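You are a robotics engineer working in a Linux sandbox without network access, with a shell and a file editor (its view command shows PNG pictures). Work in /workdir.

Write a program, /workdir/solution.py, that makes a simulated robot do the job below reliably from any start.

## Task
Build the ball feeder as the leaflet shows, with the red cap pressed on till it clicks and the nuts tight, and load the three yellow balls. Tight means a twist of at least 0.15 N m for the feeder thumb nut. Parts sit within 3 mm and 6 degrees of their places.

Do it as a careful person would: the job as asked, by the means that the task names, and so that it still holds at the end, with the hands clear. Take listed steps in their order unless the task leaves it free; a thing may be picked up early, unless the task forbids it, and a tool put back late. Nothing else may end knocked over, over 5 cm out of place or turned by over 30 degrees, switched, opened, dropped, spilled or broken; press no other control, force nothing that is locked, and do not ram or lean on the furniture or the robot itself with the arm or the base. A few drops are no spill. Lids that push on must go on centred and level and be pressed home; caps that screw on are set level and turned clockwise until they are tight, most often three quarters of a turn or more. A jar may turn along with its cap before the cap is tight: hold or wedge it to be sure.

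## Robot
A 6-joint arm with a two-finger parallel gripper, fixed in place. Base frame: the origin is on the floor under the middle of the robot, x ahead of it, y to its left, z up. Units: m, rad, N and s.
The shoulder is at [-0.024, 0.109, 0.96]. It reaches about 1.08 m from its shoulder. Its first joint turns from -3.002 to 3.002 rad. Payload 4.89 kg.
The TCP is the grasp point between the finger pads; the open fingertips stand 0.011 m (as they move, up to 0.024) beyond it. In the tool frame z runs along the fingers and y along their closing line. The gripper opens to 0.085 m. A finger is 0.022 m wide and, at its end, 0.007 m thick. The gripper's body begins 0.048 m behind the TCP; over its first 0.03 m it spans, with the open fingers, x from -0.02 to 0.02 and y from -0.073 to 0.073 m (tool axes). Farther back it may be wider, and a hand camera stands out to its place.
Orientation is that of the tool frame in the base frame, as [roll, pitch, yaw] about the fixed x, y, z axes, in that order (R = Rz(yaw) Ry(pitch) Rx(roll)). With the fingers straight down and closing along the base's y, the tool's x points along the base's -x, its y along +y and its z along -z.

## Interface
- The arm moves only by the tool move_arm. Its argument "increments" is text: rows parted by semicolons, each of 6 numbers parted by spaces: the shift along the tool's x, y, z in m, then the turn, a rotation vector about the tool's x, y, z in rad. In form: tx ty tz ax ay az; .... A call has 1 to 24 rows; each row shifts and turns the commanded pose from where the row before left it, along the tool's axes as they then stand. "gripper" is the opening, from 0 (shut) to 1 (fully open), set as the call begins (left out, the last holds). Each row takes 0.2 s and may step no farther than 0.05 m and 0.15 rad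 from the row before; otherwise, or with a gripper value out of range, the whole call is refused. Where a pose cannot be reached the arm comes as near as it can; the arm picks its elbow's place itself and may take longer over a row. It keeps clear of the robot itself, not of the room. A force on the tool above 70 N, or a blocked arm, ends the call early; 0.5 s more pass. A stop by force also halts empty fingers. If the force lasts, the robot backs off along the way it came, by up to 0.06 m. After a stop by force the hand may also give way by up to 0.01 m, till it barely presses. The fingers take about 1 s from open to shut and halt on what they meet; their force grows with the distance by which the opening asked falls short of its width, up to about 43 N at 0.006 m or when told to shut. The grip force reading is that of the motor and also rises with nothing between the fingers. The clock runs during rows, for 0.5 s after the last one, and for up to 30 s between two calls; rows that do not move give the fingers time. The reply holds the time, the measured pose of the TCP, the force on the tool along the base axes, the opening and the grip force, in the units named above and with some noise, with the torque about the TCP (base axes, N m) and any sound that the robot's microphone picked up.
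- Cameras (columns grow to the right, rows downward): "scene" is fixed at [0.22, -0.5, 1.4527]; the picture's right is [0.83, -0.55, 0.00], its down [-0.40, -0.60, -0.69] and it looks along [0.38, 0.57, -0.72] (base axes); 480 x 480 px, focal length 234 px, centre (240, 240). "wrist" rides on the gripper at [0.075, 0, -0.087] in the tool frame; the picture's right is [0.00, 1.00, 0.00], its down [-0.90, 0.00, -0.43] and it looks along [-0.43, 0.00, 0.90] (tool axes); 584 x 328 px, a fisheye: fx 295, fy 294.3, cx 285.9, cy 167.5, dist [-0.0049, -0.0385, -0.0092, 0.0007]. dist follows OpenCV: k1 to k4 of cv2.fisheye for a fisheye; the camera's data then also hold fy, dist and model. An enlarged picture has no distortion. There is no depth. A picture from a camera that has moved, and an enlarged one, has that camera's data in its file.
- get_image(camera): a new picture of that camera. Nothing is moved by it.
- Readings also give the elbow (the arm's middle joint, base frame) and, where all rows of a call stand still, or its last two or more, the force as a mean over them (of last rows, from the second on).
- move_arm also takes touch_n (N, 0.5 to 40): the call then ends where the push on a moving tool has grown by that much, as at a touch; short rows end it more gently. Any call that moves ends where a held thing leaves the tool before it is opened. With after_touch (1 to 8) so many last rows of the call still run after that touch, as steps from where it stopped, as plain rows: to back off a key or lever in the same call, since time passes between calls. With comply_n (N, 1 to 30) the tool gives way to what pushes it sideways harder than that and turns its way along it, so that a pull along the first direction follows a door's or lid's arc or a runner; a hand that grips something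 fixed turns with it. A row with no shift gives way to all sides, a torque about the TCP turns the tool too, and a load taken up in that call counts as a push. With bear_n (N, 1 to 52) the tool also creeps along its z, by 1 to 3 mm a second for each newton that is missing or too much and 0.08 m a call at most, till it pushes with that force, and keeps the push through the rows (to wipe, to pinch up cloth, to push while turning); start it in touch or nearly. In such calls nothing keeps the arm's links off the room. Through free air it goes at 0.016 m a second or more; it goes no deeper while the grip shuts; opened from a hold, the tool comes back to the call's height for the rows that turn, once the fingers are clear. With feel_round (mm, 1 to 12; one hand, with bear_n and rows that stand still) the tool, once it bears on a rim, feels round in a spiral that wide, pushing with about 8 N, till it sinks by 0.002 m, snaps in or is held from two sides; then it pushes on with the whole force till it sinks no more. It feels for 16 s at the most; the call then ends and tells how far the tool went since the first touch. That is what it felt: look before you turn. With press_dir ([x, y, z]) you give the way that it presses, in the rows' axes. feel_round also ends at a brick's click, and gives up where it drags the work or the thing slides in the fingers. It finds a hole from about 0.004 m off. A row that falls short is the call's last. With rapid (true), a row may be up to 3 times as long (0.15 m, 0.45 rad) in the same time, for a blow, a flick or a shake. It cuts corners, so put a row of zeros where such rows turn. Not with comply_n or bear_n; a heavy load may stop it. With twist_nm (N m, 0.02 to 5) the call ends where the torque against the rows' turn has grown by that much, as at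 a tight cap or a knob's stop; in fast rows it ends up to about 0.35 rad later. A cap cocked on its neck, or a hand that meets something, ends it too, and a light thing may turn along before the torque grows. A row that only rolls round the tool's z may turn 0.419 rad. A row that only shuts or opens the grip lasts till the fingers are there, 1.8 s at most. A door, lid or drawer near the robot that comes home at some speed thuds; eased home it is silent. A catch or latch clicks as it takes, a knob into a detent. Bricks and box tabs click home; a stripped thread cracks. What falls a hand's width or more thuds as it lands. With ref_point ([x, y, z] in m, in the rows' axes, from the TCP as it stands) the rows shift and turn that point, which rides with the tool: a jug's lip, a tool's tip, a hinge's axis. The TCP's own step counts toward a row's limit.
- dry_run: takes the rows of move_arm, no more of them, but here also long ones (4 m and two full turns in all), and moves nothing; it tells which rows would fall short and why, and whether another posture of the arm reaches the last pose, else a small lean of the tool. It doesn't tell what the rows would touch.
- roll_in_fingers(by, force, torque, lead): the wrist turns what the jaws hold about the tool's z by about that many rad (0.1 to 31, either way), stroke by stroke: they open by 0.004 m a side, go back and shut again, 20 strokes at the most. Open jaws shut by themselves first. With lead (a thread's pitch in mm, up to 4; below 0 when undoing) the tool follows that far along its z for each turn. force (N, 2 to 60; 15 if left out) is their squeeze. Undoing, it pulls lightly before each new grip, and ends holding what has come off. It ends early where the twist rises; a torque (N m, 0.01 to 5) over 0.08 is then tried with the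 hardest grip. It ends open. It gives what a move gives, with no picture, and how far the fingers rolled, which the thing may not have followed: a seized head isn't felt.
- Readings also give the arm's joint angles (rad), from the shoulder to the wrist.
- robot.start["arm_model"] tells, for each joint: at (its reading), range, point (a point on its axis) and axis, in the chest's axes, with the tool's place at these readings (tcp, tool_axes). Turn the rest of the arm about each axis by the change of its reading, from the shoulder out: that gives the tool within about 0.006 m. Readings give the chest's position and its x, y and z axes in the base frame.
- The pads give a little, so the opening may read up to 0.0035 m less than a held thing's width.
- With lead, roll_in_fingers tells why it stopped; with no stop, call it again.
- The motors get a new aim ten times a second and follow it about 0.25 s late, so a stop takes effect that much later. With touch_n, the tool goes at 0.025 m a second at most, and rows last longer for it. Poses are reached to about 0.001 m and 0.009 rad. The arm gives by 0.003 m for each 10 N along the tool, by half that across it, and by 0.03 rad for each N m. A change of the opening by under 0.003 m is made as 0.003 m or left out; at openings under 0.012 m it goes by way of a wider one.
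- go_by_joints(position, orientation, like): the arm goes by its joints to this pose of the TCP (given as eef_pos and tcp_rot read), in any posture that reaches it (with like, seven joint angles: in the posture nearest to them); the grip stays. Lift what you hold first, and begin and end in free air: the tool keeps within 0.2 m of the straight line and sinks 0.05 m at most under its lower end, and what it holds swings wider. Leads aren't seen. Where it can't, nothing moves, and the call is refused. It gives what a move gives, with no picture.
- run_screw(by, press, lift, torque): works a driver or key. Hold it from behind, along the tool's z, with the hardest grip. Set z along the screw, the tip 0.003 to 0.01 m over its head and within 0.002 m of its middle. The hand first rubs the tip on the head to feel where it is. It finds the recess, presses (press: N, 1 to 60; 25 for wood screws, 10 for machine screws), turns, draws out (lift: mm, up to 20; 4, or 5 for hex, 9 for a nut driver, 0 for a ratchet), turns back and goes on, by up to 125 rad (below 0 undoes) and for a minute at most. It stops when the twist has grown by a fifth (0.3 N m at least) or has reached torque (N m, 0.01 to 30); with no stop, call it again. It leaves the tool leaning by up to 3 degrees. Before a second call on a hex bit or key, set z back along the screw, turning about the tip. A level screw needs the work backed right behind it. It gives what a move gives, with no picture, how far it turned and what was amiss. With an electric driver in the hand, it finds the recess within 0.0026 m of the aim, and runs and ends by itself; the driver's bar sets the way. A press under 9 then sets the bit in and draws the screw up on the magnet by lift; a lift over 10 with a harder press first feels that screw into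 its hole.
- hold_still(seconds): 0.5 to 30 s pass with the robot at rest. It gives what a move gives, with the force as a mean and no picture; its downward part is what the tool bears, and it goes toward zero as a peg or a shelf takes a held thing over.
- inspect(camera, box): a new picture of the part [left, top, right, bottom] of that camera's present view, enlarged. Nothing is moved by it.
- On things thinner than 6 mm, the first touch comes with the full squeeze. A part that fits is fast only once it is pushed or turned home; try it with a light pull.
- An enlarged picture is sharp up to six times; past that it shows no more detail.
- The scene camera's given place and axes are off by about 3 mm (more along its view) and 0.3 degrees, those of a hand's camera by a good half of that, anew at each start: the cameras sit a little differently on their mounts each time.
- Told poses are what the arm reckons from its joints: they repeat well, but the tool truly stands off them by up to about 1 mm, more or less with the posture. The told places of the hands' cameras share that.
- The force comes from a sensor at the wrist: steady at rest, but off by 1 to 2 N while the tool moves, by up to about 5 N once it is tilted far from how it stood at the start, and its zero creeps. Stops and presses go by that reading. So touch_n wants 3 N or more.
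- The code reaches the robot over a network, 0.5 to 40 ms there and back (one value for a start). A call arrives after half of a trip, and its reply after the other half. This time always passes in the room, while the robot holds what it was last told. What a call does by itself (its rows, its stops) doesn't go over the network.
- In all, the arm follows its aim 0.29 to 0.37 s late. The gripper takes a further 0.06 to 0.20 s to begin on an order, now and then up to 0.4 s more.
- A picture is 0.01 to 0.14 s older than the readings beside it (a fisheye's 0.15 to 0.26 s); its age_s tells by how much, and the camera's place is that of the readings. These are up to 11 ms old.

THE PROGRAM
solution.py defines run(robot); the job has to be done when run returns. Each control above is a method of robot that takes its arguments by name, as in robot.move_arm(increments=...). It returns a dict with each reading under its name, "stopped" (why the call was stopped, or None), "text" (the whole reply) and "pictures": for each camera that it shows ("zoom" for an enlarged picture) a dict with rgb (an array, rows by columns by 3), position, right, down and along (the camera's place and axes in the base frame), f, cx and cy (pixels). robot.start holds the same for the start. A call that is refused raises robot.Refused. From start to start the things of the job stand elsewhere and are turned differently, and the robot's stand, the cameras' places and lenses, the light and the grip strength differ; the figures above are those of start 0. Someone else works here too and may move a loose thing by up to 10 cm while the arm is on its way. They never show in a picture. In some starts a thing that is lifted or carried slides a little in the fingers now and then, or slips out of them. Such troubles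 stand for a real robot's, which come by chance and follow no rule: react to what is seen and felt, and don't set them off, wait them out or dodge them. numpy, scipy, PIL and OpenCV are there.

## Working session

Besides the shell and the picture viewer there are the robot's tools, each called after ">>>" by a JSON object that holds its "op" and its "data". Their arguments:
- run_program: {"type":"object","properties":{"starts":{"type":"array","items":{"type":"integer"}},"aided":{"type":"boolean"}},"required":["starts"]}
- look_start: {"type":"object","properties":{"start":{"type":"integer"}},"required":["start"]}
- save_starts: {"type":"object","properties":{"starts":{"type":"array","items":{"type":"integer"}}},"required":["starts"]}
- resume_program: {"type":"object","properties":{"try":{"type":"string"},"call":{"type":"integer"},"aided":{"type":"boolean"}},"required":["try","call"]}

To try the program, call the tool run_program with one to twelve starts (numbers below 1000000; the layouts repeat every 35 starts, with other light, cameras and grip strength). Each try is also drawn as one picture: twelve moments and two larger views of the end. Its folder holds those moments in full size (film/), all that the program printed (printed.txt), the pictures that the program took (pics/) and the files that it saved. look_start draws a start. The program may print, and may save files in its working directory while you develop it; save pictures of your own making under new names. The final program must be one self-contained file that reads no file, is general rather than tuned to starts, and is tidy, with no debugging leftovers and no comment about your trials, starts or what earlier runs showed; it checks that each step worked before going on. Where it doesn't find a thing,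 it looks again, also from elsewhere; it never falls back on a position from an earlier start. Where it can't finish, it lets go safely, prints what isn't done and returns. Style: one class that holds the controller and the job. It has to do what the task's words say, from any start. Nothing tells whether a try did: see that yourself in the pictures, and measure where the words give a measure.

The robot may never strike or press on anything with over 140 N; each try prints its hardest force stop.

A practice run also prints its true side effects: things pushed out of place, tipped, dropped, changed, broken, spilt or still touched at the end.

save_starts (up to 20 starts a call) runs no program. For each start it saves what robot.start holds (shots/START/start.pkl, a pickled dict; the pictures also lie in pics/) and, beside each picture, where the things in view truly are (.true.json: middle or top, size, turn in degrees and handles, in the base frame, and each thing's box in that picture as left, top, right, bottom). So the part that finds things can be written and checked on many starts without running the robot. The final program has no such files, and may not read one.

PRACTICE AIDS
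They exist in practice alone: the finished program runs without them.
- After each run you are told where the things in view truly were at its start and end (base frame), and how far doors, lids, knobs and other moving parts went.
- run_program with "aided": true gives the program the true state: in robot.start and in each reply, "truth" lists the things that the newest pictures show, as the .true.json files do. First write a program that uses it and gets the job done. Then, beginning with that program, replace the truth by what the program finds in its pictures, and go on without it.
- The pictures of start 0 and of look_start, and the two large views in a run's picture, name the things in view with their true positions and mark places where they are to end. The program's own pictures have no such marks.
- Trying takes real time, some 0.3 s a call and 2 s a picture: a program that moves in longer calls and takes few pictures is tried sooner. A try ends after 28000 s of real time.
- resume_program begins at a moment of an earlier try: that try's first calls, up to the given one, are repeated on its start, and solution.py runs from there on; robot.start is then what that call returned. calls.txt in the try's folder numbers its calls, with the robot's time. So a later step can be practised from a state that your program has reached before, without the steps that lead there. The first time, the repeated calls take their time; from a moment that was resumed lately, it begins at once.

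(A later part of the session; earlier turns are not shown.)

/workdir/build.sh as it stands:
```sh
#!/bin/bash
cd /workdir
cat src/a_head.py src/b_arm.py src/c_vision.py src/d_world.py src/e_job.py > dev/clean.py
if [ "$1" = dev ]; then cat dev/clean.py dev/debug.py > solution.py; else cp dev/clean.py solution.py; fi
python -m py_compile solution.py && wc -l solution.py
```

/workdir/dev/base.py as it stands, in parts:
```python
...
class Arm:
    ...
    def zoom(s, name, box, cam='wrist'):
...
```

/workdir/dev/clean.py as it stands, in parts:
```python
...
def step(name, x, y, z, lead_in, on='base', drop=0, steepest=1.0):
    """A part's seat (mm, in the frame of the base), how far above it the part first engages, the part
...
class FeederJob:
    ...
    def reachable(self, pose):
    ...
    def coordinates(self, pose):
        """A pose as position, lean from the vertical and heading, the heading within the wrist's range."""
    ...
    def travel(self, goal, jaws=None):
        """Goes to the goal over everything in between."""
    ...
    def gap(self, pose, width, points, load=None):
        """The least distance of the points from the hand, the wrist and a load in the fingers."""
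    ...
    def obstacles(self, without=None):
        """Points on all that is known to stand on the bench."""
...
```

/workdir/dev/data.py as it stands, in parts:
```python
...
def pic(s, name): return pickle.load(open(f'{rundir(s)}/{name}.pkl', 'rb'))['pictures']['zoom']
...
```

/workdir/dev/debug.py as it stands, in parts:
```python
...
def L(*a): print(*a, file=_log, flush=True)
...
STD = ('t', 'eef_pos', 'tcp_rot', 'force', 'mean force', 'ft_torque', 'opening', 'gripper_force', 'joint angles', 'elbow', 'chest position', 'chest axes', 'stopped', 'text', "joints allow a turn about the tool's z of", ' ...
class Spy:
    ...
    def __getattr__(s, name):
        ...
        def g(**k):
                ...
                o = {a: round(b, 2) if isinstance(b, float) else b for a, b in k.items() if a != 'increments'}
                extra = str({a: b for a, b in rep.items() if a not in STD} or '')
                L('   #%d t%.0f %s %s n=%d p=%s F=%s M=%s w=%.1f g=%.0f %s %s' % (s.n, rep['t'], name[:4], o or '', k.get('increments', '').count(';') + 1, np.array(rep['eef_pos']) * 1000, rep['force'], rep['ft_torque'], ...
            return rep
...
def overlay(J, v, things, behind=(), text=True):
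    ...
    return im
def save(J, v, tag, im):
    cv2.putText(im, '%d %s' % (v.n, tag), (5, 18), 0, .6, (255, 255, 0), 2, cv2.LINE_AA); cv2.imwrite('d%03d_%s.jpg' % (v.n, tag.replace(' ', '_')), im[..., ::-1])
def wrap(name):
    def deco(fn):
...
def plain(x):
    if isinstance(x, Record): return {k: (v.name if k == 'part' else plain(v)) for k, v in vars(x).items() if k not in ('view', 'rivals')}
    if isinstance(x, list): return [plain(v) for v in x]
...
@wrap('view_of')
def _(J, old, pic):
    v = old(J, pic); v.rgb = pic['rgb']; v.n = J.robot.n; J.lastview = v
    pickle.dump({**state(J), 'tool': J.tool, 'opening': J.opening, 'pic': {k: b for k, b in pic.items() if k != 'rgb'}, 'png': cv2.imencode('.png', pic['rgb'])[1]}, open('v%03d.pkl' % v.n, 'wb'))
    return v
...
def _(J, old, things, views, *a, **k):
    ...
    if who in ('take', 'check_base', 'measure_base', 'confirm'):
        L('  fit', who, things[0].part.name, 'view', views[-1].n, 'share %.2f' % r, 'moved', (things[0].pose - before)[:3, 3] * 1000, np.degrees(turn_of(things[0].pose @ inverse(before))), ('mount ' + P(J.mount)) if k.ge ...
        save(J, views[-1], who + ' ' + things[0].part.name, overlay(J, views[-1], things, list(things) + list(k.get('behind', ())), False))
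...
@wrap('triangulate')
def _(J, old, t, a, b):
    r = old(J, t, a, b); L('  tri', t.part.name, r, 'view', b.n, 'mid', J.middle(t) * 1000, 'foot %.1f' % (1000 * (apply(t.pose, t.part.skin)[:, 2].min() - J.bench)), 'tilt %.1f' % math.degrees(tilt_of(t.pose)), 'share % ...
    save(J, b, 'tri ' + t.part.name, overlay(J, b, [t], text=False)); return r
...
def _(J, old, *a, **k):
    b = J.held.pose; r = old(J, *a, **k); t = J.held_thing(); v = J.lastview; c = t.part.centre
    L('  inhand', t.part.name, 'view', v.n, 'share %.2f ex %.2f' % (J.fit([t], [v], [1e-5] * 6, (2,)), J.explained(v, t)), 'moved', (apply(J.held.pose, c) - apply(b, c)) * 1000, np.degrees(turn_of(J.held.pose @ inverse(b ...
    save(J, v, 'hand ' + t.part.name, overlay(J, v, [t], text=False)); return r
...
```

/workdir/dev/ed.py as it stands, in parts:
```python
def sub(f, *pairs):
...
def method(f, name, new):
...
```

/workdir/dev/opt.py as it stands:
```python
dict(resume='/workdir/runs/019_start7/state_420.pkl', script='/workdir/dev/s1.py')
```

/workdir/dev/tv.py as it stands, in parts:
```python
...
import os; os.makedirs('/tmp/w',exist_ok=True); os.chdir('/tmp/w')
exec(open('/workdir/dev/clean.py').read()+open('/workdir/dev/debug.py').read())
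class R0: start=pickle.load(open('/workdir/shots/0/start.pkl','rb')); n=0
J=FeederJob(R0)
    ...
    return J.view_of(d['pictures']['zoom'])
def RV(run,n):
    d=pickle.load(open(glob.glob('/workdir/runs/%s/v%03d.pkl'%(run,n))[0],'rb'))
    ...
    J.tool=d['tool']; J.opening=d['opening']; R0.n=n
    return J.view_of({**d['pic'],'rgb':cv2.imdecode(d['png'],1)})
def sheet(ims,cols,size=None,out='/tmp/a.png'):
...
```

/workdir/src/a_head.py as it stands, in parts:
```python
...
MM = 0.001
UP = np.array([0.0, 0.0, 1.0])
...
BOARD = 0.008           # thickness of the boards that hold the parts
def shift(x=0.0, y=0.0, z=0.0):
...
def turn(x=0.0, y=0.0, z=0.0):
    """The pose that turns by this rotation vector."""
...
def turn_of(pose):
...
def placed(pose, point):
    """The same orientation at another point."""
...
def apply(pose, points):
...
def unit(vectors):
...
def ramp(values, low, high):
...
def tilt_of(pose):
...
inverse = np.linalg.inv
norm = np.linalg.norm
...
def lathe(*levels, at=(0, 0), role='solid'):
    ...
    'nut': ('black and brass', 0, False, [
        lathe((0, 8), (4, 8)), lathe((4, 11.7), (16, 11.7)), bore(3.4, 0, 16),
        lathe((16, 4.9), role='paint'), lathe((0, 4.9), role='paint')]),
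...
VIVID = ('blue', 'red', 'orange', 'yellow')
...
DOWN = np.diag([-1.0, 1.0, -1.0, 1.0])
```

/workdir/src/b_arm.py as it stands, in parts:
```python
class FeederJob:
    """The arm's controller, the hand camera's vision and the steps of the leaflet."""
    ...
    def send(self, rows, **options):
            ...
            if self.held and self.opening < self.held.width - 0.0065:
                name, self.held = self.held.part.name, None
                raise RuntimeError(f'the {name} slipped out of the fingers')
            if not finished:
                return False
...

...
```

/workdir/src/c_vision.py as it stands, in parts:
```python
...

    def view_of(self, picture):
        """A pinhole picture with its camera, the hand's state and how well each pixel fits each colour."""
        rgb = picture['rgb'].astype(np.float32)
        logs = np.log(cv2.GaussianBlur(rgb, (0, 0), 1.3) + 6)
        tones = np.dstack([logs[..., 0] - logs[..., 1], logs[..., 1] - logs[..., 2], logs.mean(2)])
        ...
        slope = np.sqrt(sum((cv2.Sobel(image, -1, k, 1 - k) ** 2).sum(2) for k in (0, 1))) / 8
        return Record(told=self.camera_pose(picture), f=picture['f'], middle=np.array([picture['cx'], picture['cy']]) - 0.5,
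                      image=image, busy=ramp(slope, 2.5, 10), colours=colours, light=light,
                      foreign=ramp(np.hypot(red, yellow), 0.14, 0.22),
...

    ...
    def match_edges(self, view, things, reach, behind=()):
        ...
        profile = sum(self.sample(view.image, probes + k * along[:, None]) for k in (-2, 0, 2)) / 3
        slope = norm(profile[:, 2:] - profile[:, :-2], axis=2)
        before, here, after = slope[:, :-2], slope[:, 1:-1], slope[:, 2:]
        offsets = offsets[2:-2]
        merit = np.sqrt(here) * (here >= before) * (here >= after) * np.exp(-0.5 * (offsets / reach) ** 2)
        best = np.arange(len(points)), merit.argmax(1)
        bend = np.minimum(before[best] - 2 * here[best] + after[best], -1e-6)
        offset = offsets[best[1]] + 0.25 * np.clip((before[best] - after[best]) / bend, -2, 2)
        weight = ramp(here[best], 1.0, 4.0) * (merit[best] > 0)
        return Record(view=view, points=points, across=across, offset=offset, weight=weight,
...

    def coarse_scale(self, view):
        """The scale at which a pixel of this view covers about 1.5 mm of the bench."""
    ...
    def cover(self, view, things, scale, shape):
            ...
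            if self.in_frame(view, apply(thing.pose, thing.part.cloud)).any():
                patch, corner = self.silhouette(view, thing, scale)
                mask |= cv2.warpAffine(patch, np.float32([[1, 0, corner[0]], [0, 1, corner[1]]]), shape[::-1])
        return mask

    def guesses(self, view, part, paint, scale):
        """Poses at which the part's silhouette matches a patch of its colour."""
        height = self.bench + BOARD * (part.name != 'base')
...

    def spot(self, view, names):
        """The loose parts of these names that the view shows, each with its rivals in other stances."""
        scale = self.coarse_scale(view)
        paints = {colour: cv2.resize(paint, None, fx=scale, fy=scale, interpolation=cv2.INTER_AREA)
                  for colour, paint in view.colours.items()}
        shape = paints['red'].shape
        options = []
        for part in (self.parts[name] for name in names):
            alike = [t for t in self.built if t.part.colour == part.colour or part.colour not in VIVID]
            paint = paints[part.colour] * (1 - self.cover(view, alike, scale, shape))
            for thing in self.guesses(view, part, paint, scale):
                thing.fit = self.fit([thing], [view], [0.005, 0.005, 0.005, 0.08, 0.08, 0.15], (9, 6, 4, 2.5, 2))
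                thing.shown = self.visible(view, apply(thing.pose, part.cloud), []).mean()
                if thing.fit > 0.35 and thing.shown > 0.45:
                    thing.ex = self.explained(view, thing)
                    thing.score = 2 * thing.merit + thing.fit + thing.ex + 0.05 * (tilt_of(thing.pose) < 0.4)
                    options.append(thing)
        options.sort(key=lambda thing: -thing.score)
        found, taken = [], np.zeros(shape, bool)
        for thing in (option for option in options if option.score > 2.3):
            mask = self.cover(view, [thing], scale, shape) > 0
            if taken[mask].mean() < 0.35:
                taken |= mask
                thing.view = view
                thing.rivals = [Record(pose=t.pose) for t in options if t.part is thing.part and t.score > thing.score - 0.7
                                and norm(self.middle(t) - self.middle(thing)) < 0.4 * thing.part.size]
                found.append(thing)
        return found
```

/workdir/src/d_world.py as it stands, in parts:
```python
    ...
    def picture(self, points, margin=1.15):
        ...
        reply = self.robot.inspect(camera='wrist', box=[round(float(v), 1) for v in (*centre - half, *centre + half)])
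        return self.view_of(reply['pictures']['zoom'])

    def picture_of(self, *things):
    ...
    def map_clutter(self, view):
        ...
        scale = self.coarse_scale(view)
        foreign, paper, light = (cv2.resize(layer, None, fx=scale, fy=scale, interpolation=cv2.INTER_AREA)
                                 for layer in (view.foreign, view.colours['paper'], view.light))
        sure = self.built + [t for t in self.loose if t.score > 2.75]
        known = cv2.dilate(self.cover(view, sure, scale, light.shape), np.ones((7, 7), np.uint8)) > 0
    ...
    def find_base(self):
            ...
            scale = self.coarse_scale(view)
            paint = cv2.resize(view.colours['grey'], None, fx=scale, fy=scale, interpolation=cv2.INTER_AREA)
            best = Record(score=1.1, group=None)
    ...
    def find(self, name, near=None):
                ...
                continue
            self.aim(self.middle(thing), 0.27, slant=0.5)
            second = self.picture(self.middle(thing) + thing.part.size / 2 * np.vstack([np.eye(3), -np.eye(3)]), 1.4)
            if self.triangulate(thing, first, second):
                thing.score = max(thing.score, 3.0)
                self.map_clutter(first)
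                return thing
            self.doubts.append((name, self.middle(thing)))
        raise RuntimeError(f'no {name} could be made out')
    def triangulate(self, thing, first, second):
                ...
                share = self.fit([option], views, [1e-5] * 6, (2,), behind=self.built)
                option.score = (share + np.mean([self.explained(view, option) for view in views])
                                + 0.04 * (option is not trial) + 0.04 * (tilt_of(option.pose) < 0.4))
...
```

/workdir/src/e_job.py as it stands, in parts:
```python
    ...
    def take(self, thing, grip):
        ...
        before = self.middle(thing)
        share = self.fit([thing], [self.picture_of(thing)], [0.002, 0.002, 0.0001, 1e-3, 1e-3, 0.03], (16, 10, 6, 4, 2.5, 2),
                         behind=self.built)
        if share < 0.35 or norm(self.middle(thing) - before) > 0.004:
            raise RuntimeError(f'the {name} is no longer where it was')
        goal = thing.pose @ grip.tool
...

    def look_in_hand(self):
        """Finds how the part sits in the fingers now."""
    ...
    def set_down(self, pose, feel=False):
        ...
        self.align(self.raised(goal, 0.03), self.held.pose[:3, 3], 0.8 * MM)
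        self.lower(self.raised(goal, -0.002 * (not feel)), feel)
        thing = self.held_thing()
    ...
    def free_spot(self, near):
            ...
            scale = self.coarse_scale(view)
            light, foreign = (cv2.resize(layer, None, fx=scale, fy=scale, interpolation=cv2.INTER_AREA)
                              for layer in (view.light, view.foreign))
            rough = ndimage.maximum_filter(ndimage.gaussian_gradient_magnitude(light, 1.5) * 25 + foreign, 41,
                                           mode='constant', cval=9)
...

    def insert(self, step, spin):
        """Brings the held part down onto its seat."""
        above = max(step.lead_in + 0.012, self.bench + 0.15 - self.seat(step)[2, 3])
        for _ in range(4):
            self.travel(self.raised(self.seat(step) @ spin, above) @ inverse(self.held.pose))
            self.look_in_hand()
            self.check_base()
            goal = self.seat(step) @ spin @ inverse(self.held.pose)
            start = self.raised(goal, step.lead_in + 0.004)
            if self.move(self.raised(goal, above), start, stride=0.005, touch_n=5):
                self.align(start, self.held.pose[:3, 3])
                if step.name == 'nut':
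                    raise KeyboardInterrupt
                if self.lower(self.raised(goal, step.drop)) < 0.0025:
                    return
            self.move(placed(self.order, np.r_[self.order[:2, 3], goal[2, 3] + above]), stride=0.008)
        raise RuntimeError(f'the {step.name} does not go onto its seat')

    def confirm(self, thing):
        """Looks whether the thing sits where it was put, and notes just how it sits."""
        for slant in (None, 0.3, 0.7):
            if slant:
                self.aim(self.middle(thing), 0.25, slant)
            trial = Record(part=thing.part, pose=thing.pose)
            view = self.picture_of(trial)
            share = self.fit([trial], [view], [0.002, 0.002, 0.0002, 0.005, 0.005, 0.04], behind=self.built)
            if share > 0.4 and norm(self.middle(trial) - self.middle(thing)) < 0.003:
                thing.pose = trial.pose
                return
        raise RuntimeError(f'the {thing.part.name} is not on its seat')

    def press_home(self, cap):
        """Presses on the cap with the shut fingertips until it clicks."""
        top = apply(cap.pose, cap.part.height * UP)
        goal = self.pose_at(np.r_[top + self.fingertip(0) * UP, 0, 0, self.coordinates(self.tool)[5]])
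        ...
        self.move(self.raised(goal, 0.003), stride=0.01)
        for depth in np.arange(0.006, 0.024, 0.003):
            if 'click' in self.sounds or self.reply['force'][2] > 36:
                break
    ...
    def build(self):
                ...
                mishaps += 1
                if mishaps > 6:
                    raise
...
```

View /tmp/a.png

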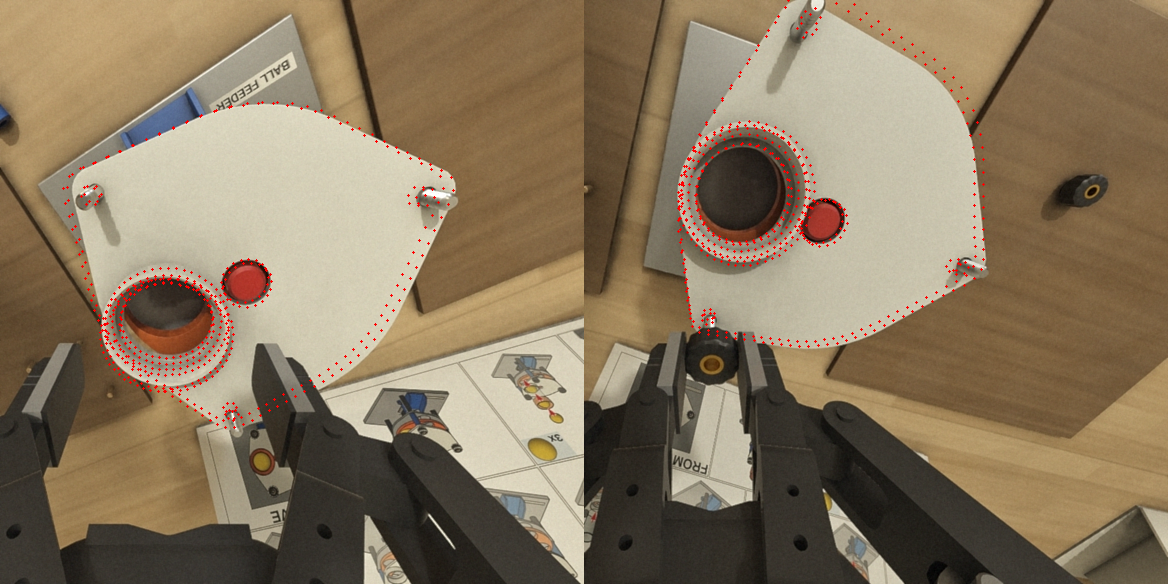

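```bash
cd /workdir
python - <<'E'
exec(open('dev/ed.py').read())
sub('a_head.py', "lathe((4, 11.7), (16, 11.7))", "lathe((4, 11.5), (15.3, 11.5), (16, 10.9))")
# --- resolution cap
sub('c_vision.py', '''    def view_of(self, picture):
        """A pinhole picture with its camera, the hand's state and how well each pixel fits each colour."""
        rgb = picture['rgb'].astype(np.float32)
''', '''    def view_of(self, picture, shrink=1.0):
        """A pinhole picture with its camera, the hand's state and how well each pixel fits each colour."""
        rgb = cv2.resize(picture['rgb'].astype(np.float32), None, fx=shrink, fy=shrink, interpolation=cv2.INTER_AREA)
''', "f=picture['f'], middle=np.array([picture['cx'], picture['cy']]) - 0.5,\n                      image",
"f=picture['f'] * shrink,\n                      middle=np.array([picture['cx'], picture['cy']]) * shrink - 0.5,\n                      image")
sub('d_world.py', """        return self.view_of(reply['pictures']['zoom'])
""", """        zoom = reply['pictures']['zoom']
        return self.view_of(zoom, min(1.0, norm(local.mean(0)) / zoom['f'] / (0.2 * MM)))
""")
# --- colour-backed edges
sub('c_vision.py', """        slope = norm(profile[:, 2:] - profile[:, :-2], axis=2)
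        before,""", """        slope = norm(profile[:, 2:] - profile[:, :-2], axis=2)
        backing = np.ones_like(slope)
        if len(things) == 1 and things[0].part.colour in VIVID:
            paint = view.colours[things[0].part.colour]
            backing = np.maximum(*(self.sample(paint, probes[:, 1:-1] + k * across[:, None]) for k in (-3, 3)))
            backing = 0.15 + 0.85 * ramp(backing, 0.0, 0.5)
        backing = backing[:, 1:-1]
        before,""", "merit = np.sqrt(here) * (here >= before)", "merit = backing * np.sqrt(here) * (here >= before)",
"weight = ramp(here[best], 1.0, 4.0) * (merit[best] > 0)", "weight = backing[best] * ramp(here[best], 1.0, 4.0) * (merit[best] > 0)")
method('c_vision.py', 'explained', '''    def likeness(self, view, thing, behind=()):
        """How well the view bears out the thing at its pose, from 0 to 3.

        It sums the share of the model's edges that the picture shows, the share of the picture's edges
        within the outline that the model accounts for, and the share of the thing that has its colour.
        """
        match = self.match_edges(view, [thing], 2, behind)
        if not match:
            return 0.0
        inside, drawn = np.zeros((2, *view.busy.shape), np.uint8)
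        cv2.fillConvexPoly(inside, cv2.convexHull(np.rint(match.found).astype(np.int32)), 1)
        half = 0.6 * thing.part.spacing * view.f / norm(self.middle(thing) - view.told[:3, 3])
        along = half * match.across[:, ::-1] * [-1, 1]
        cv2.polylines(drawn, np.rint(np.stack([match.found - along, match.found + along], 1)).astype(np.int32), False, 1, 4)
        body = apply(thing.pose, thing.part.cloud)
        body = body[self.visible(view, body, list(behind))]
        painted = self.sample(view.colours[thing.part.colour], self.project(view, body)[None]).mean() if len(body) else 0
        return float(np.mean(match.weight * (abs(match.offset) < 1.3)) + min(1.0, painted / 0.85)
                     + (view.busy * inside * drawn).sum() / ((view.busy * inside).sum() + 1))
''')
sub('c_vision.py', """                patch, corner = self.silhouette(view, thing, scale)
                if patch.shape[0] >= window.shape[0] or patch.shape[1] >= window.shape[1]:
                    continue
                fringe = cv2.dilate(patch, np.ones((7, 7), np.uint8)) - cv2.dilate(patch, np.ones((3, 3), np.uint8))
                kernel = (patch / patch.sum() - 0.8 * fringe / fringe.sum()).astype(np.float32)
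""", """                kernel, corner = self.stencil(view, thing, scale)
                if kernel.shape[0] >= window.shape[0] or kernel.shape[1] >= window.shape[1]:
                    continue
""", """    def coarse_scale(self, view):""", """    def stencil(self, view, thing, scale):
        \"\"\"A kernel that rewards colour within the thing's silhouette and none round it, and the pixel of its corner.\"\"\"
        patch, corner = self.silhouette(view, thing, scale)
        fringe = cv2.dilate(patch, np.ones((7, 7), np.uint8)) - cv2.dilate(patch, np.ones((3, 3), np.uint8))
        return (patch / patch.sum() - 0.8 * fringe / fringe.sum()).astype(np.float32), corner

    @staticmethod
    def coarse(layer, scale):
        return cv2.resize(layer, None, fx=scale, fy=scale, interpolation=cv2.INTER_AREA)

    def coarse_scale(self, view):""")
method('c_vision.py', 'spot', '''    def spot(self, view, names):
        """The loose parts of these names that the view shows, each with its rivals in other stances."""
        scale = self.coarse_scale(view)
        foreign = self.coarse(view.foreign, scale)
        covers = [(t.part.colour, self.cover(view, [t], scale, foreign.shape) > 0) for t in self.built]
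        foreign *= ~np.any([mask for _, mask in covers], 0)
        options = []
        for part in (self.parts[name] for name in names):
            paint = self.coarse(view.colours[part.colour], scale)
            for colour, mask in covers:
                paint[mask] *= colour != part.colour and part.colour in VIVID
            for thing in self.guesses(view, part, paint, scale):
                share = self.fit([thing], [view], [0.005, 0.005, 0.005, 0.08, 0.08, 0.15], (9, 6, 4, 2.5, 2))
                thing.shown = self.visible(view, apply(thing.pose, part.cloud), []).mean()
                if share > 0.35 and thing.shown > 0.45:
                    thing.mask = self.cover(view, [thing], scale, foreign.shape)
                    around = cv2.dilate(thing.mask, np.ones((15, 15))) > cv2.dilate(thing.mask, np.ones((5, 5)))
                    thing.score = (thing.merit + self.likeness(view, thing) + 0.05 * (tilt_of(thing.pose) < 0.4)
                                   - 1.5 * max(0.0, foreign[around].mean() - 0.35))
                    options.append(thing)
        options.sort(key=lambda thing: -thing.score)
        found, taken = [], np.zeros(foreign.shape, bool)
        for thing in (option for option in options if option.score > 2.4):
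            if taken[thing.mask > 0].mean() < 0.35:
                taken |= thing.mask > 0
                thing.view = view
                thing.rivals = [t.pose for t in options if t.part is thing.part and t.score > thing.score - 0.7
                                and norm(self.middle(t) - self.middle(thing)) < 0.4 * thing.part.size]
                found.append(thing)
        return found
''')
sub('d_world.py', """        foreign, paper, light = (cv2.resize(layer, None, fx=scale, fy=scale, interpolation=cv2.INTER_AREA)
                                 for layer in (view.foreign, view.colours['paper'], view.light))
""", """        foreign, paper, light = (self.coarse(layer, scale) for layer in (view.foreign, view.colours['paper'], view.light))
""", "paint = cv2.resize(view.colours['grey'], None, fx=scale, fy=scale, interpolation=cv2.INTER_AREA)", "paint = self.coarse(view.colours['grey'], scale)")
sub('e_job.py', """            light, foreign = (cv2.resize(layer, None, fx=scale, fy=scale, interpolation=cv2.INTER_AREA)
                              for layer in (view.light, view.foreign))
""", """            light, foreign = self.coarse(view.light, scale), self.coarse(view.foreign, scale)
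""")
method('d_world.py', 'triangulate', '''    def outlined(self, thing, views):
        """The few poses of a spotted part, at any slant, at which its silhouette best matches both views."""
        part, middle, play = thing.part, self.middle(thing), 12
        if part.folds:
            attitudes = [turn(*tilt * np.array([math.cos(a), math.sin(a)])) @ rival for rival in thing.rivals
                         for tilt in (0, 0.3) for a in np.arange(0, 6 if tilt else 1) * math.tau / 6]
        else:
            tilts = np.radians(range(0, 1 if 'ball' in part.name else 91 if part.reversible else 181, 15))
            attitudes = [turn(z=a) @ turn(y=tilt) for tilt in tilts
                         for a in np.linspace(0, math.tau, 1 + round(27 * math.sin(tilt)), endpoint=False)]
        scales = [self.coarse_scale(view) for view in views]
        paints = [self.coarse(view.colours[part.colour], scale) for view, scale in zip(views, scales)]
        options = []
        for attitude in attitudes:
            trial = Record(part=part, pose=placed(attitude, middle) @ shift(*-part.centre), merit=0.0)
            planes, eyes = [], [self.camera(view)[:3, 3] for view in views]
            for view, scale, paint, eye in zip(views, scales, paints, eyes):
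                kernel, corner = self.stencil(view, trial, scale)
                window = cv2.warpAffine(paint, np.c_[np.eye(2), play - corner], np.add(kernel.shape[::-1], 2 * play))
                _, merit, _, at = cv2.minMaxLoc(cv2.matchTemplate(window, kernel, cv2.TM_CCORR))
                ray = unit(self.on_plane(view, self.project(view, middle) + (np.array(at) - play) / scale, middle[2]) - eye)
                planes.append(np.eye(3) - np.outer(ray, ray))
                trial.merit += merit
            point = np.linalg.solve(sum(planes), sum(plane @ eye for plane, eye in zip(planes, eyes)))
            trial.merit -= 60 * norm(planes[0] @ (point - eyes[0]))
            trial.pose = shift(*point - middle) @ trial.pose
            options.append(trial)
        chosen = []
        for trial in sorted(options, key=lambda option: -option.merit):
            changes = [inverse(pose) @ trial.pose for pose in chosen]
            if len(chosen) < 5 and all((norm(turn_of(c)) if part.folds else tilt_of(c)) > 0.28 for c in changes):
                chosen.append(trial.pose)
        return chosen

    def triangulate(self, thing, views):
        """Settles a spotted part's stance and pose from two views; tells whether it is what it seemed."""
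        part = thing.part
        sights = [unit(self.middle(thing) - self.camera(view)[:3, 3]) for view in views]
        poses = self.outlined(thing, views)
        depths = np.arange(-0.03, 0.016, 0.001)
        for rival in thing.rivals:
            clouds = apply(rival, part.cloud) + depths[:, None, None] * sights[0]
            match = self.sample(views[1].colours[part.colour], self.project(views[1], clouds)).mean(1)
            poses.append(shift(*np.average(depths, weights=np.maximum(match - match.max() + 0.03, 0)) * sights[0]) @ rival)
        options = []
        for pose in poses:
            free = Record(part=part, pose=pose, score=0.0)
            self.fit([free], views, [0.004] * 3 + [0.25] * 3, (14, 9, 6, 4, 2.5, 2), behind=self.built)
            options.append(free)
            for rest in (0, math.pi / 2, math.pi):
                if abs(tilt_of(free.pose) - rest) < 0.12:
                    options.append(Record(part=part, pose=self.levelled(free, rest), score=0.05))
                    spin = 0.2 if rest == math.pi / 2 and part.folds else 1e-4
                    self.fit(options[-1:], views, [0.004] * 3 + [spin, spin, 0.2], (4, 2.5, 2), behind=self.built)
        for option in options:
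            option.foot = apply(option.pose, part.skin)[:, 2].min() - part.pitch / 2 - self.bench
            option.score += (np.mean([self.likeness(view, option, self.built) for view in views])
                             + 0.04 * (tilt_of(option.pose) < 0.4) - 100 * max(0.0, -option.foot - 0.002))
        best = max(options, key=lambda option: option.score)
        thing.pose, thing.likeness = best.pose, best.score
        for level in (0.0, BOARD):
            if abs(best.foot - level) < 0.003 and abs(math.sin(2 * tilt_of(best.pose))) < 0.01:
                thing.pose = shift(*sum(sights) * (level - best.foot) / sum(sights)[2]) @ best.pose
        return best.score > 1.9
''')
sub('d_world.py', "self.triangulate(thing, first, second)", "self.triangulate(thing, (first, second))",
"self.aim(self.middle(thing), 0.27, slant=0.5)", "self.aim(self.middle(thing), 0.27, slant=0.5, subject=thing)")
method('d_world.py', 'aim', '''    def aim(self, point, distance, slant=0.0, swing=0.0, subject=None):
        """Takes the open hand to where its camera sees the point from this distance.

        The view is slanted to the side by the slant, and the hand turned from its heading by the swing.
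        Places are preferred from which nothing hides the subject.
        """
        points = self.obstacles()
        others = [t for t in self.built + self.loose if subject and t is not subject and norm(self.middle(t) - point) < 0.2]
        heading = self.coordinates(self.tool)[5] + swing
        sight = np.array([-math.sin(0.22), 0.0, math.cos(0.22)])
        outward = np.cross(unit((point - self.shoulder) * [1, 1, 0]), UP)
        options = [(abs(yaw) * 0.3 + lean * 2 + more * 12, yaw, lean, more, side)
                   for yaw in np.arange(-6, 7) * 0.5 for lean in (0, 0.12, 0.25, 0.4, 0.6)
                   for more in (0, 0.05, 0.1, 0.18) for side in ((1, -1) if slant else (0,))]
        best = Record(cost=math.inf)
        for cost, yaw, lean, more, side in sorted(options):
            attitude = turn(*outward * lean) @ turn(z=heading + yaw) @ turn(x=side * slant) @ DOWN
            pose = placed(attitude, point - attitude[:3, :3] @ (sight * (distance + more) + self.eye[:3, 3]))
            if cost < best.cost and self.reachable(pose) and self.gap(pose, 0.085, points) > 0.025:
                for other in others:
                    cost += 5 * self.hides(other.part, other.pose, apply(subject.pose, subject.part.cloud[::3]),
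                                           (pose @ self.eye)[:3, 3]).mean()
                best = min(best, Record(cost=cost, pose=pose), key=lambda option: option.cost)
        if best.cost == math.inf:
            raise RuntimeError('there is no place to look from')
        self.travel(best.pose, 0.085)
''')
sub('/workdir/dev/debug.py', """def _(J, old, pic):
    v = old(J, pic); v.rgb = pic['rgb']; v.n""", """def _(J, old, pic, shrink=1.0):
    v = old(J, pic, shrink); v.rgb = J.coarse(pic['rgb'], shrink); v.n""", "'opening': J.opening, 'pic'", "'opening': J.opening, 'shrink': shrink, 'pic'",
"""def _(J, old, t, a, b):
    r = old(J, t, a, b);""", """def _(J, old, t, vs):
    a, b = vs; t0 = time.process_time(); r = old(J, t, vs);""", "'share %.2f ex %.2f' % (J.fit([t], [a, b], [1e-5] * 6, (2,)), J.explained(b, t)))", "'like %.2f' % t.likeness, 'views %d %d' % (a.n, b.n), '%.1fs' % (time.process_time() - t0))",
"'share %.2f ex %.2f' % (J.fit([t], [v], [1e-5] * 6, (2,)), J.explained(v, t))", "'like %.2f' % J.likeness(v, t)",
"'share %.2f' % r, 'moved'", "'share %.2f' % r, 'like %.2f' % J.likeness(views[-1], things[0], k.get('behind', ())) if len(things) == 1 else '', 'moved'",
"if k not in ('view', 'rivals')}", "if k not in ('view', 'rivals', 'mask')}",
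"def save(J, v, tag, im):\n", "def save(J, v, tag, im):\n    im = cv2.resize(im, (584, 584))\n")
sub('/workdir/dev/tv.py', "return J.view_of({**d['pic'],'rgb':cv2.imdecode(d['png'],1)})", """pic={**d['pic'],'rgb':cv2.imdecode(d['png'],1)}
    if dist: d['shrink']=min(1,dist/pic['f']/.0002)
    return J.view_of(pic,d.get('shrink',1.0))""", "def RV(run,n):", "def RV(run,n,dist=None):")
E
./build.sh dev; cat > /tmp/x.py <<'E'
exec(open('/workdir/dev/tv.py').read())
ims=[]
for a,b,name in ((261,263,'short spacer'),(269,271,'short spacer'),(306,308,'short spacer'),(321,323,'short spacer'),(329,331,'short spacer'),(285,287,'nut'),(189,191,'cap'),(366,368,'top deck')):
    vb=RV('019_start7',b,.27); va=RV('019_start7',a)
    T=J.spot(va,[name]); c=J.on_plane(vb,np.array(vb.light.shape)/2,J.bench+.015)
    t=min(T,key=lambda t:norm(J.middle(t)-c)); t0=time.time(); r=J.triangulate(t,(va,vb))
    print(name,r,['%.2f'%t.score for t in T],J.middle(t)*1000,'tilt %.1f'%math.degrees(tilt_of(t.pose)),'%.2f'%t.likeness,'%.1fs'%(time.time()-t0))
    ims.append(cv2.resize(overlay(J,vb,[t],text=False),(400,400)))
sheet(ims,4)
E
python /tmp/x.py
```

```text
1474 solution.py
short spacer True ['3.40'] [715.38 147.86 755.66] tilt 61.8 2.59 0.6s
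short spacer True ['3.37'] [715.48 148.04 755.58] tilt 62.1 2.60 0.6s
short spacer True ['3.36'] [715.02 148.16 756.5 ] tilt 62.1 2.55 0.6s
short spacer True ['3.25', '3.07'] [706.83 149.46 756.57] tilt 59.5 2.68 0.6s
short spacer True ['3.18', '3.18'] [706.98 149.44 756.77] tilt 59.2 2.64 0.7s
nut True ['3.52'] [702.46  74.08 755.6 ] tilt 0.0 2.55 0.9s
cap True ['3.64'] [598.08 -71.05 754.1 ] tilt 0.0 2.89 0.6s
top deck True ['3.67'] [798.8  452.31 756.1 ] tilt 0.0 2.70 1.4s
```

View /tmp/a.png

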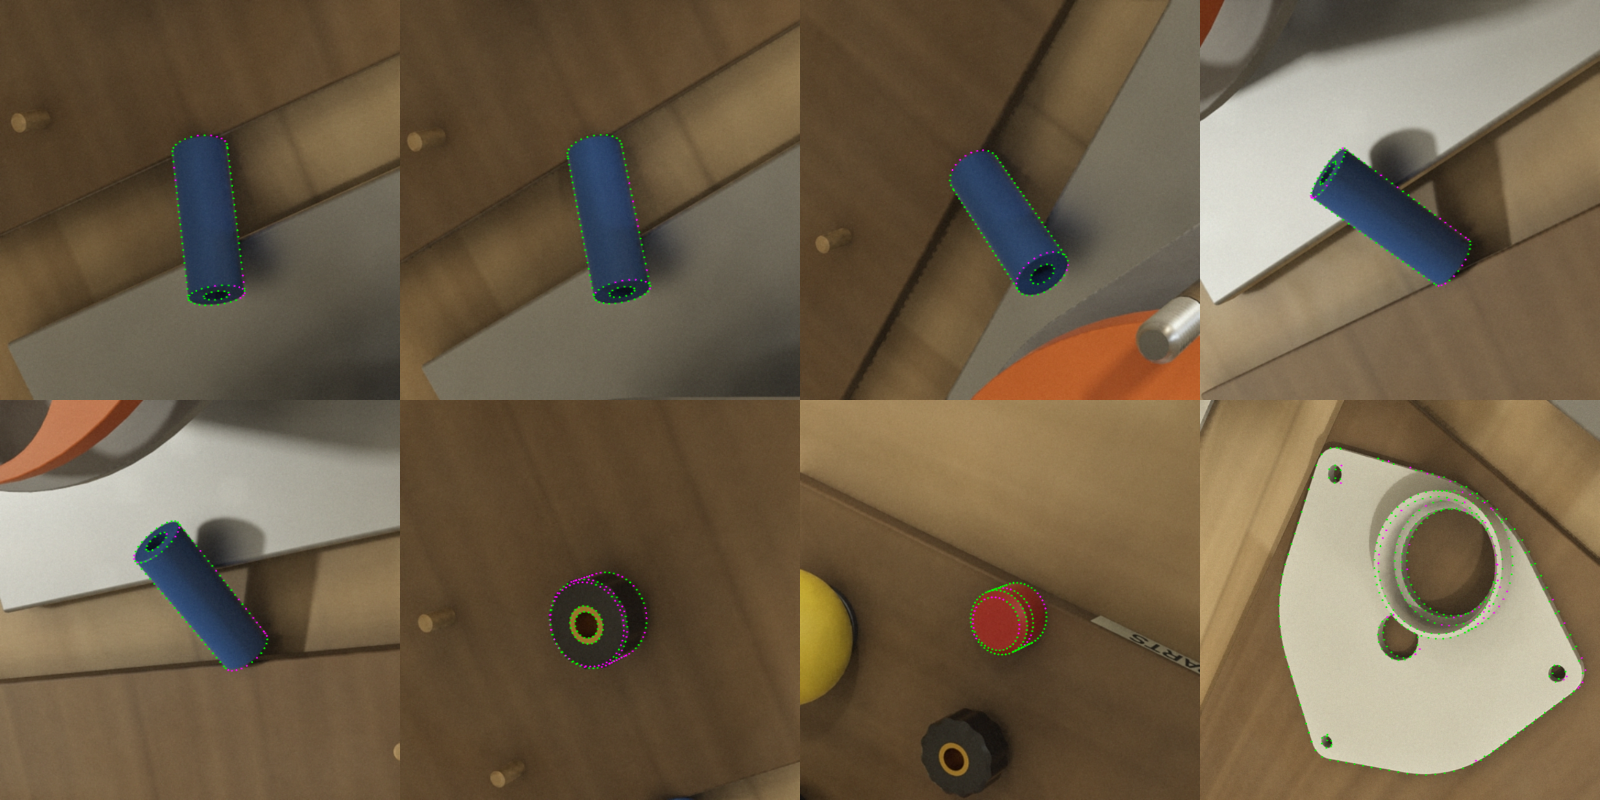

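```bash
cd /workdir && python - <<'E'
exec(open('dev/ed.py').read())
sub('d_world.py', """                thing.score = max(thing.score, 3.0)
""", """                thing.score = max(thing.score, 3.0)
                mask = self.cover(first, [thing], self.coarse_scale(first), thing.mask.shape)
                self.loose = [t for t in self.loose if t is thing or t.view is not first or mask[t.mask > 0].mean() < 0.5]
""")
sub('b_arm.py', """                name, self.held = self.held.part.name, None
                raise RuntimeError(f'the {name} slipped out of the fingers')
""", """                lost, self.held = self.held_thing(), None
                self.loose.append(Record(part=lost.part, score=2.4, view=None,
                                         pose=placed(lost.pose, np.r_[lost.pose[:2, 3], self.bench])))
                raise RuntimeError(f'the {lost.part.name} slipped out of the fingers')
""")
sub('e_job.py', """        share = self.fit([thing], [self.picture_of(thing)], [0.002, 0.002, 0.0001, 1e-3, 1e-3, 0.03], (16, 10, 6, 4, 2.5, 2),
                         behind=self.built)
        if share < 0.35 or norm(self.middle(thing) - before) > 0.004:
""", """        view = self.picture_of(thing)
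        self.fit([thing], [view], [0.002, 0.002, 2e-5, 1e-3, 1e-3, 0.03], behind=self.built)
        if self.likeness(view, thing, self.built) < 1.6 or norm(self.middle(thing) - before) > 0.004:
""")
method('e_job.py', 'look_in_hand', '''    def look_in_hand(self, wary=False):
        """Finds how the part sits in the fingers now; tells whether it could be made out.

        One picture tells little of distance, so unless wary, the part is taken to have slid only up or down.
        """
        view = self.picture_of(self.held_thing())
        start, view.held = view.held, None
        axes = turn(z=math.atan2(-self.tool[0, 1], self.tool[1, 1]))
        pads = self.tool @ shift(z=self.fingertip(self.held.width) - 0.008)
        tight, loose = [1e-4, 7e-4, 2.5e-4, 0.003, 0.003, 0.03], [0.002, 7e-4, 0.002, 0.005, 0.1, 0.03]
        trials = [(0.0, 0.0, loose if wary else tight)] + [(slide, 0.0, tight) for slide in (0.003, 0.006, 0.01, 0.015, -0.004)]
        trials += [(slide, swing, loose) for slide in (0, 0.006) for swing in (0, 0.2, -0.2, 0.5, -0.5, 0.9, -0.9)]
        best = Record(score=-1)
        for k, (slide, swing, slack) in enumerate(trials):
            trial = Record(part=start.part, pose=self.raised(pads @ turn(y=swing) @ inverse(pads) @ start.pose, -slide))
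            self.fit([trial], [view], slack, axes=axes)
            trial.score = self.likeness(view, trial) - 0.08 * (k > 0) - 0.1 * (k > 0 and slack is loose)
            best = max(best, trial, key=lambda option: option.score)
            if best.score > 2.3:
                break
        self.held.pose = inverse(self.tool) @ best.pose
        return best.score > 1.5
''')
method('e_job.py', 'lower', '''    def lower(self, goal, beyond, feel=True, force=7):
        """Takes the held part straight down to the goal, and beyond it till it bears, feeling round where it catches.

        Tells how far it stays above the goal.
        """
        left, spirals = math.inf, 2 * feel
        for _ in range(8):
            heights = [self.order[2, 3] - goal[2, 3]]
            while heights[-1] > -beyond or len(heights) < 2:
                heights.append(heights[-1] - (0.005 if 0.009 < heights[-1] < heights[0] - 0.02 else 0.0016))
            self.move(*[self.raised(goal, height) for height in heights[1:]], touch_n=force)
            before, left = left, self.tool[2, 3] - goal[2, 3]
            if left < 0.003 or before - left < 0.001 and not spirals:
                break
            if before - left < 0.001:
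                self.send([np.zeros(6)] * 2, bear_n=6, feel_round=3, press_dir=(-self.tool[2, :3]).round(4).tolist())
                self.order, spirals = self.tool, spirals - 1
                goal = placed(goal, np.r_[self.tool[:2, 3], goal[2, 3]])
        return left
''')
sub('e_job.py', "self.lower(self.raised(goal, -0.002 * (not feel)), feel)", "self.lower(goal, 0.004, feel, 4)")
method('e_job.py', 'insert', '''    def insert(self, step, spin):
        """Brings the held part down onto its seat."""
        above = max(step.lead_in + 0.012, self.bench + 0.15 - self.seat(step)[2, 3])
        for attempt in range(4):
            self.travel(self.raised(self.seat(step) @ spin, above) @ inverse(self.held.pose))
            if not self.look_in_hand(wary=attempt % 2):
                raise RuntimeError(f'the {step.name} has turned in the fingers')
            self.check_base()
            goal = self.seat(step) @ spin @ inverse(self.held.pose)
            if not self.reachable(goal) or step.name == 'nut' and tilt_of(goal @ DOWN) > 0.05:
                raise RuntimeError(f'the {step.name} has turned in the fingers')
            start = self.raised(goal, step.lead_in + 0.004)
            if self.move(self.raised(goal, above), start, stride=0.005, touch_n=5):
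                self.align(start, self.held.pose[:3, 3])
                if step.name == 'nut':
                    return self.screw(step, goal)
                if -0.004 < self.lower(self.raised(goal, step.drop), 0.005 * (not step.drop)) < 0.003:
                    return
            self.move(placed(self.order, np.r_[self.order[:2, 3], goal[2, 3] + above]), stride=0.008)
        raise RuntimeError(f'the {step.name} does not go onto its seat')

    def screw(self, step, goal):
        self.move(goal, stride=0.0012, touch_n=4)
        held, self.held = self.held, None
        for by in (3, 6, 31, 31, 31, 31):
            self.note(self.robot.roll_in_fingers(by=by, lead=1.0, torque=0.25, force=15))
            self.order = self.tool
            L('  left %.1f' % ((self.tool[2, 3] - goal[2, 3]) * 1000), self.reply['text'][-400:] * (by == 3), self.reply['tcp_rot'])
            t = Record(part=held.part, pose=self.raised(self.seat(step), self.tool[2, 3] - goal[2, 3]))
            v = self.picture_of(t); save(self, v, 'roll', overlay(self, v, [t]))
            if self.reply['stopped'] or self.tool[2, 3] < goal[2, 3] - 0.002:
                break
        self.held = held
''')
method('e_job.py', 'confirm', '''    def confirm(self, thing):
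        """Looks whether the thing sits where it was put, and notes just how it sits."""
        for slant in (None, 0.3, 0.7):
            if slant:
                self.aim(self.middle(thing), 0.25, slant, subject=thing)
            trial = Record(part=thing.part, pose=thing.pose)
            view = self.picture_of(trial)
            self.fit([trial], [view], [0.002, 0.002, 0.0002, 0.005, 0.005, 0.04], behind=self.built)
            if self.likeness(view, trial, self.built) > 1.6 and norm(self.middle(trial) - self.middle(thing)) < 0.003:
                thing.pose = trial.pose
                return
        L('NOT CONFIRMED')
''')
sub('e_job.py', "if 'click' in self.sounds or self.reply", "if 'snap' in self.sounds or 'click' in self.sounds or self.reply", "np.arange(0.006, 0.024, 0.003)", "np.arange(0.009, 0.024, 0.003)",
"                if mishaps > 6:", "                if mishaps > 3:")
sub('/workdir/dev/debug.py', "{a: b for a, b in rep.items() if a not in STD}", "{a: b for a, b in rep.items() if a not in STD and not a.startswith('stop')}")
E
./build.sh dev; cat > /tmp/x.py <<'E'
exec(open('/workdir/dev/tv.py').read())
ims=[]
FeederJob.picture_of=lambda s,*a: vv
for run,n in [('019_start7',n) for n in (201,229,248,298,341,395,415)]+[('014_start7',int(f.split('/')[-1][1:4])) for f in sorted(glob.glob('/workdir/runs/014_start7/d*hand*'))]:
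    RV(run,n); t=J.held_thing(); vv=RV(run,n,norm(J.middle(t)-(J.tool@J.eye)[:3,3])); b=J.held.pose; t0=time.time(); r=J.look_in_hand(); t=J.held_thing(); c=t.part.centre
    print(n,t.part.name,r,'like %.2f'%J.likeness(vv,t),(apply(J.held.pose, c) - apply(b, c)) * 1000, np.degrees(turn_of(J.held.pose @ inverse(b))),'%.1fs'%(time.time()-t0))
    ims.append(cv2.resize(overlay(J,vv,[t],text=False),(320,320)))
sheet(ims,5)
E
python /tmp/x.py
```

```text
1510 solution.py
201 cap True like 2.76 [-0.01  0.65  0.23] [-0.03 -0.   -0.04] 0.0s
229 short spacer True like 2.47 [-1.05  0.11  1.78] [0.14 0.21 0.03] 0.2s
248 short spacer True like 2.30 [ 0.03 -1.01  0.31] [-0.05 -0.04  0.  ] 0.0s
298 nut True like 2.32 [ 0.01 -0.19  0.18] [0.02 0.03 0.02] 0.0s
341 short spacer True like 2.08 [-10.22   0.84  -5.87] [ -0.12 -52.27  -0.35] 0.2s
395 top deck True like 2.46 [0.1  1.42 0.2 ] [ 0.14 -0.   -0.3 ] 0.0s
415 nut True like 2.34 [0.02 0.14 0.16] [-0.01 -0.01  0.2 ] 0.0s
34 chute True like 2.37 [-1.33  1.16  0.96] [ 0.17 -0.6  -0.07] 0.5s
57 motor True like 2.25 [0.49 1.26 0.57] [0.29 0.02 0.55] 0.4s
78 long spacer True like 2.59 [-1.97 -0.32  1.47] [ 0.55  0.03 -0.12] 0.1s
102 long spacer True like 2.40 [ 0.01 -0.12  0.11] [-0.02 -0.08 -0.31] 0.0s
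128 long spacer True like 2.33 [-0.01  0.19  0.01] [ 0.04  0.   -0.15] 0.0s
152 lower deck True like 2.17 [ 0.16 -0.07  0.28] [0.04 0.1  0.11] 0.4s
177 pocket disc True like 2.22 [-0.2   0.83  0.29] [ 0.02 -0.03  0.41] 0.5s
200 cap True like 2.64 [0.02 0.72 0.48] [-0.02 -0.03 -0.  ] 0.0s
```

View /tmp/a.png

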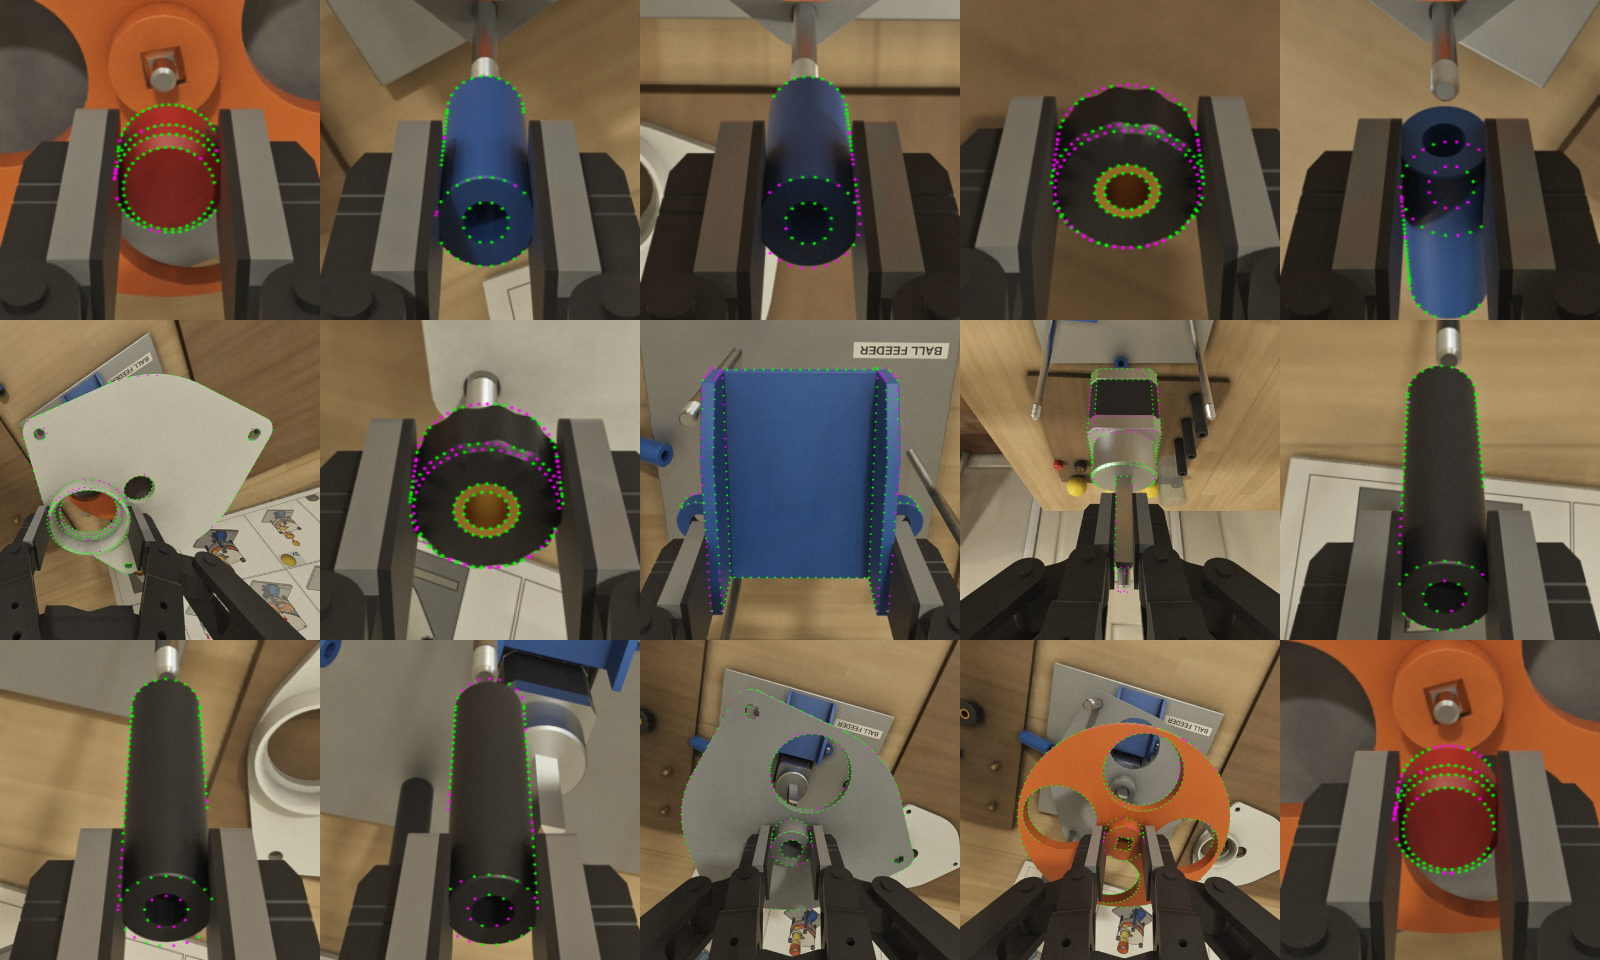

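```bash
cd /workdir && python - <<'E'
exec(open('dev/ed.py').read())
sub('e_job.py', "- 0.08 * (k > 0) - 0.1 * (k > 0 and slack is loose)", "- 0.1 * (k > 0) - 0.2 * (k > 0 and slack is loose)", "if best.score > 2.3:", "if best.score > 2.15:")
E
echo "dict()" > dev/opt.py; ./build.sh dev
```

```text
1510 solution.py
```

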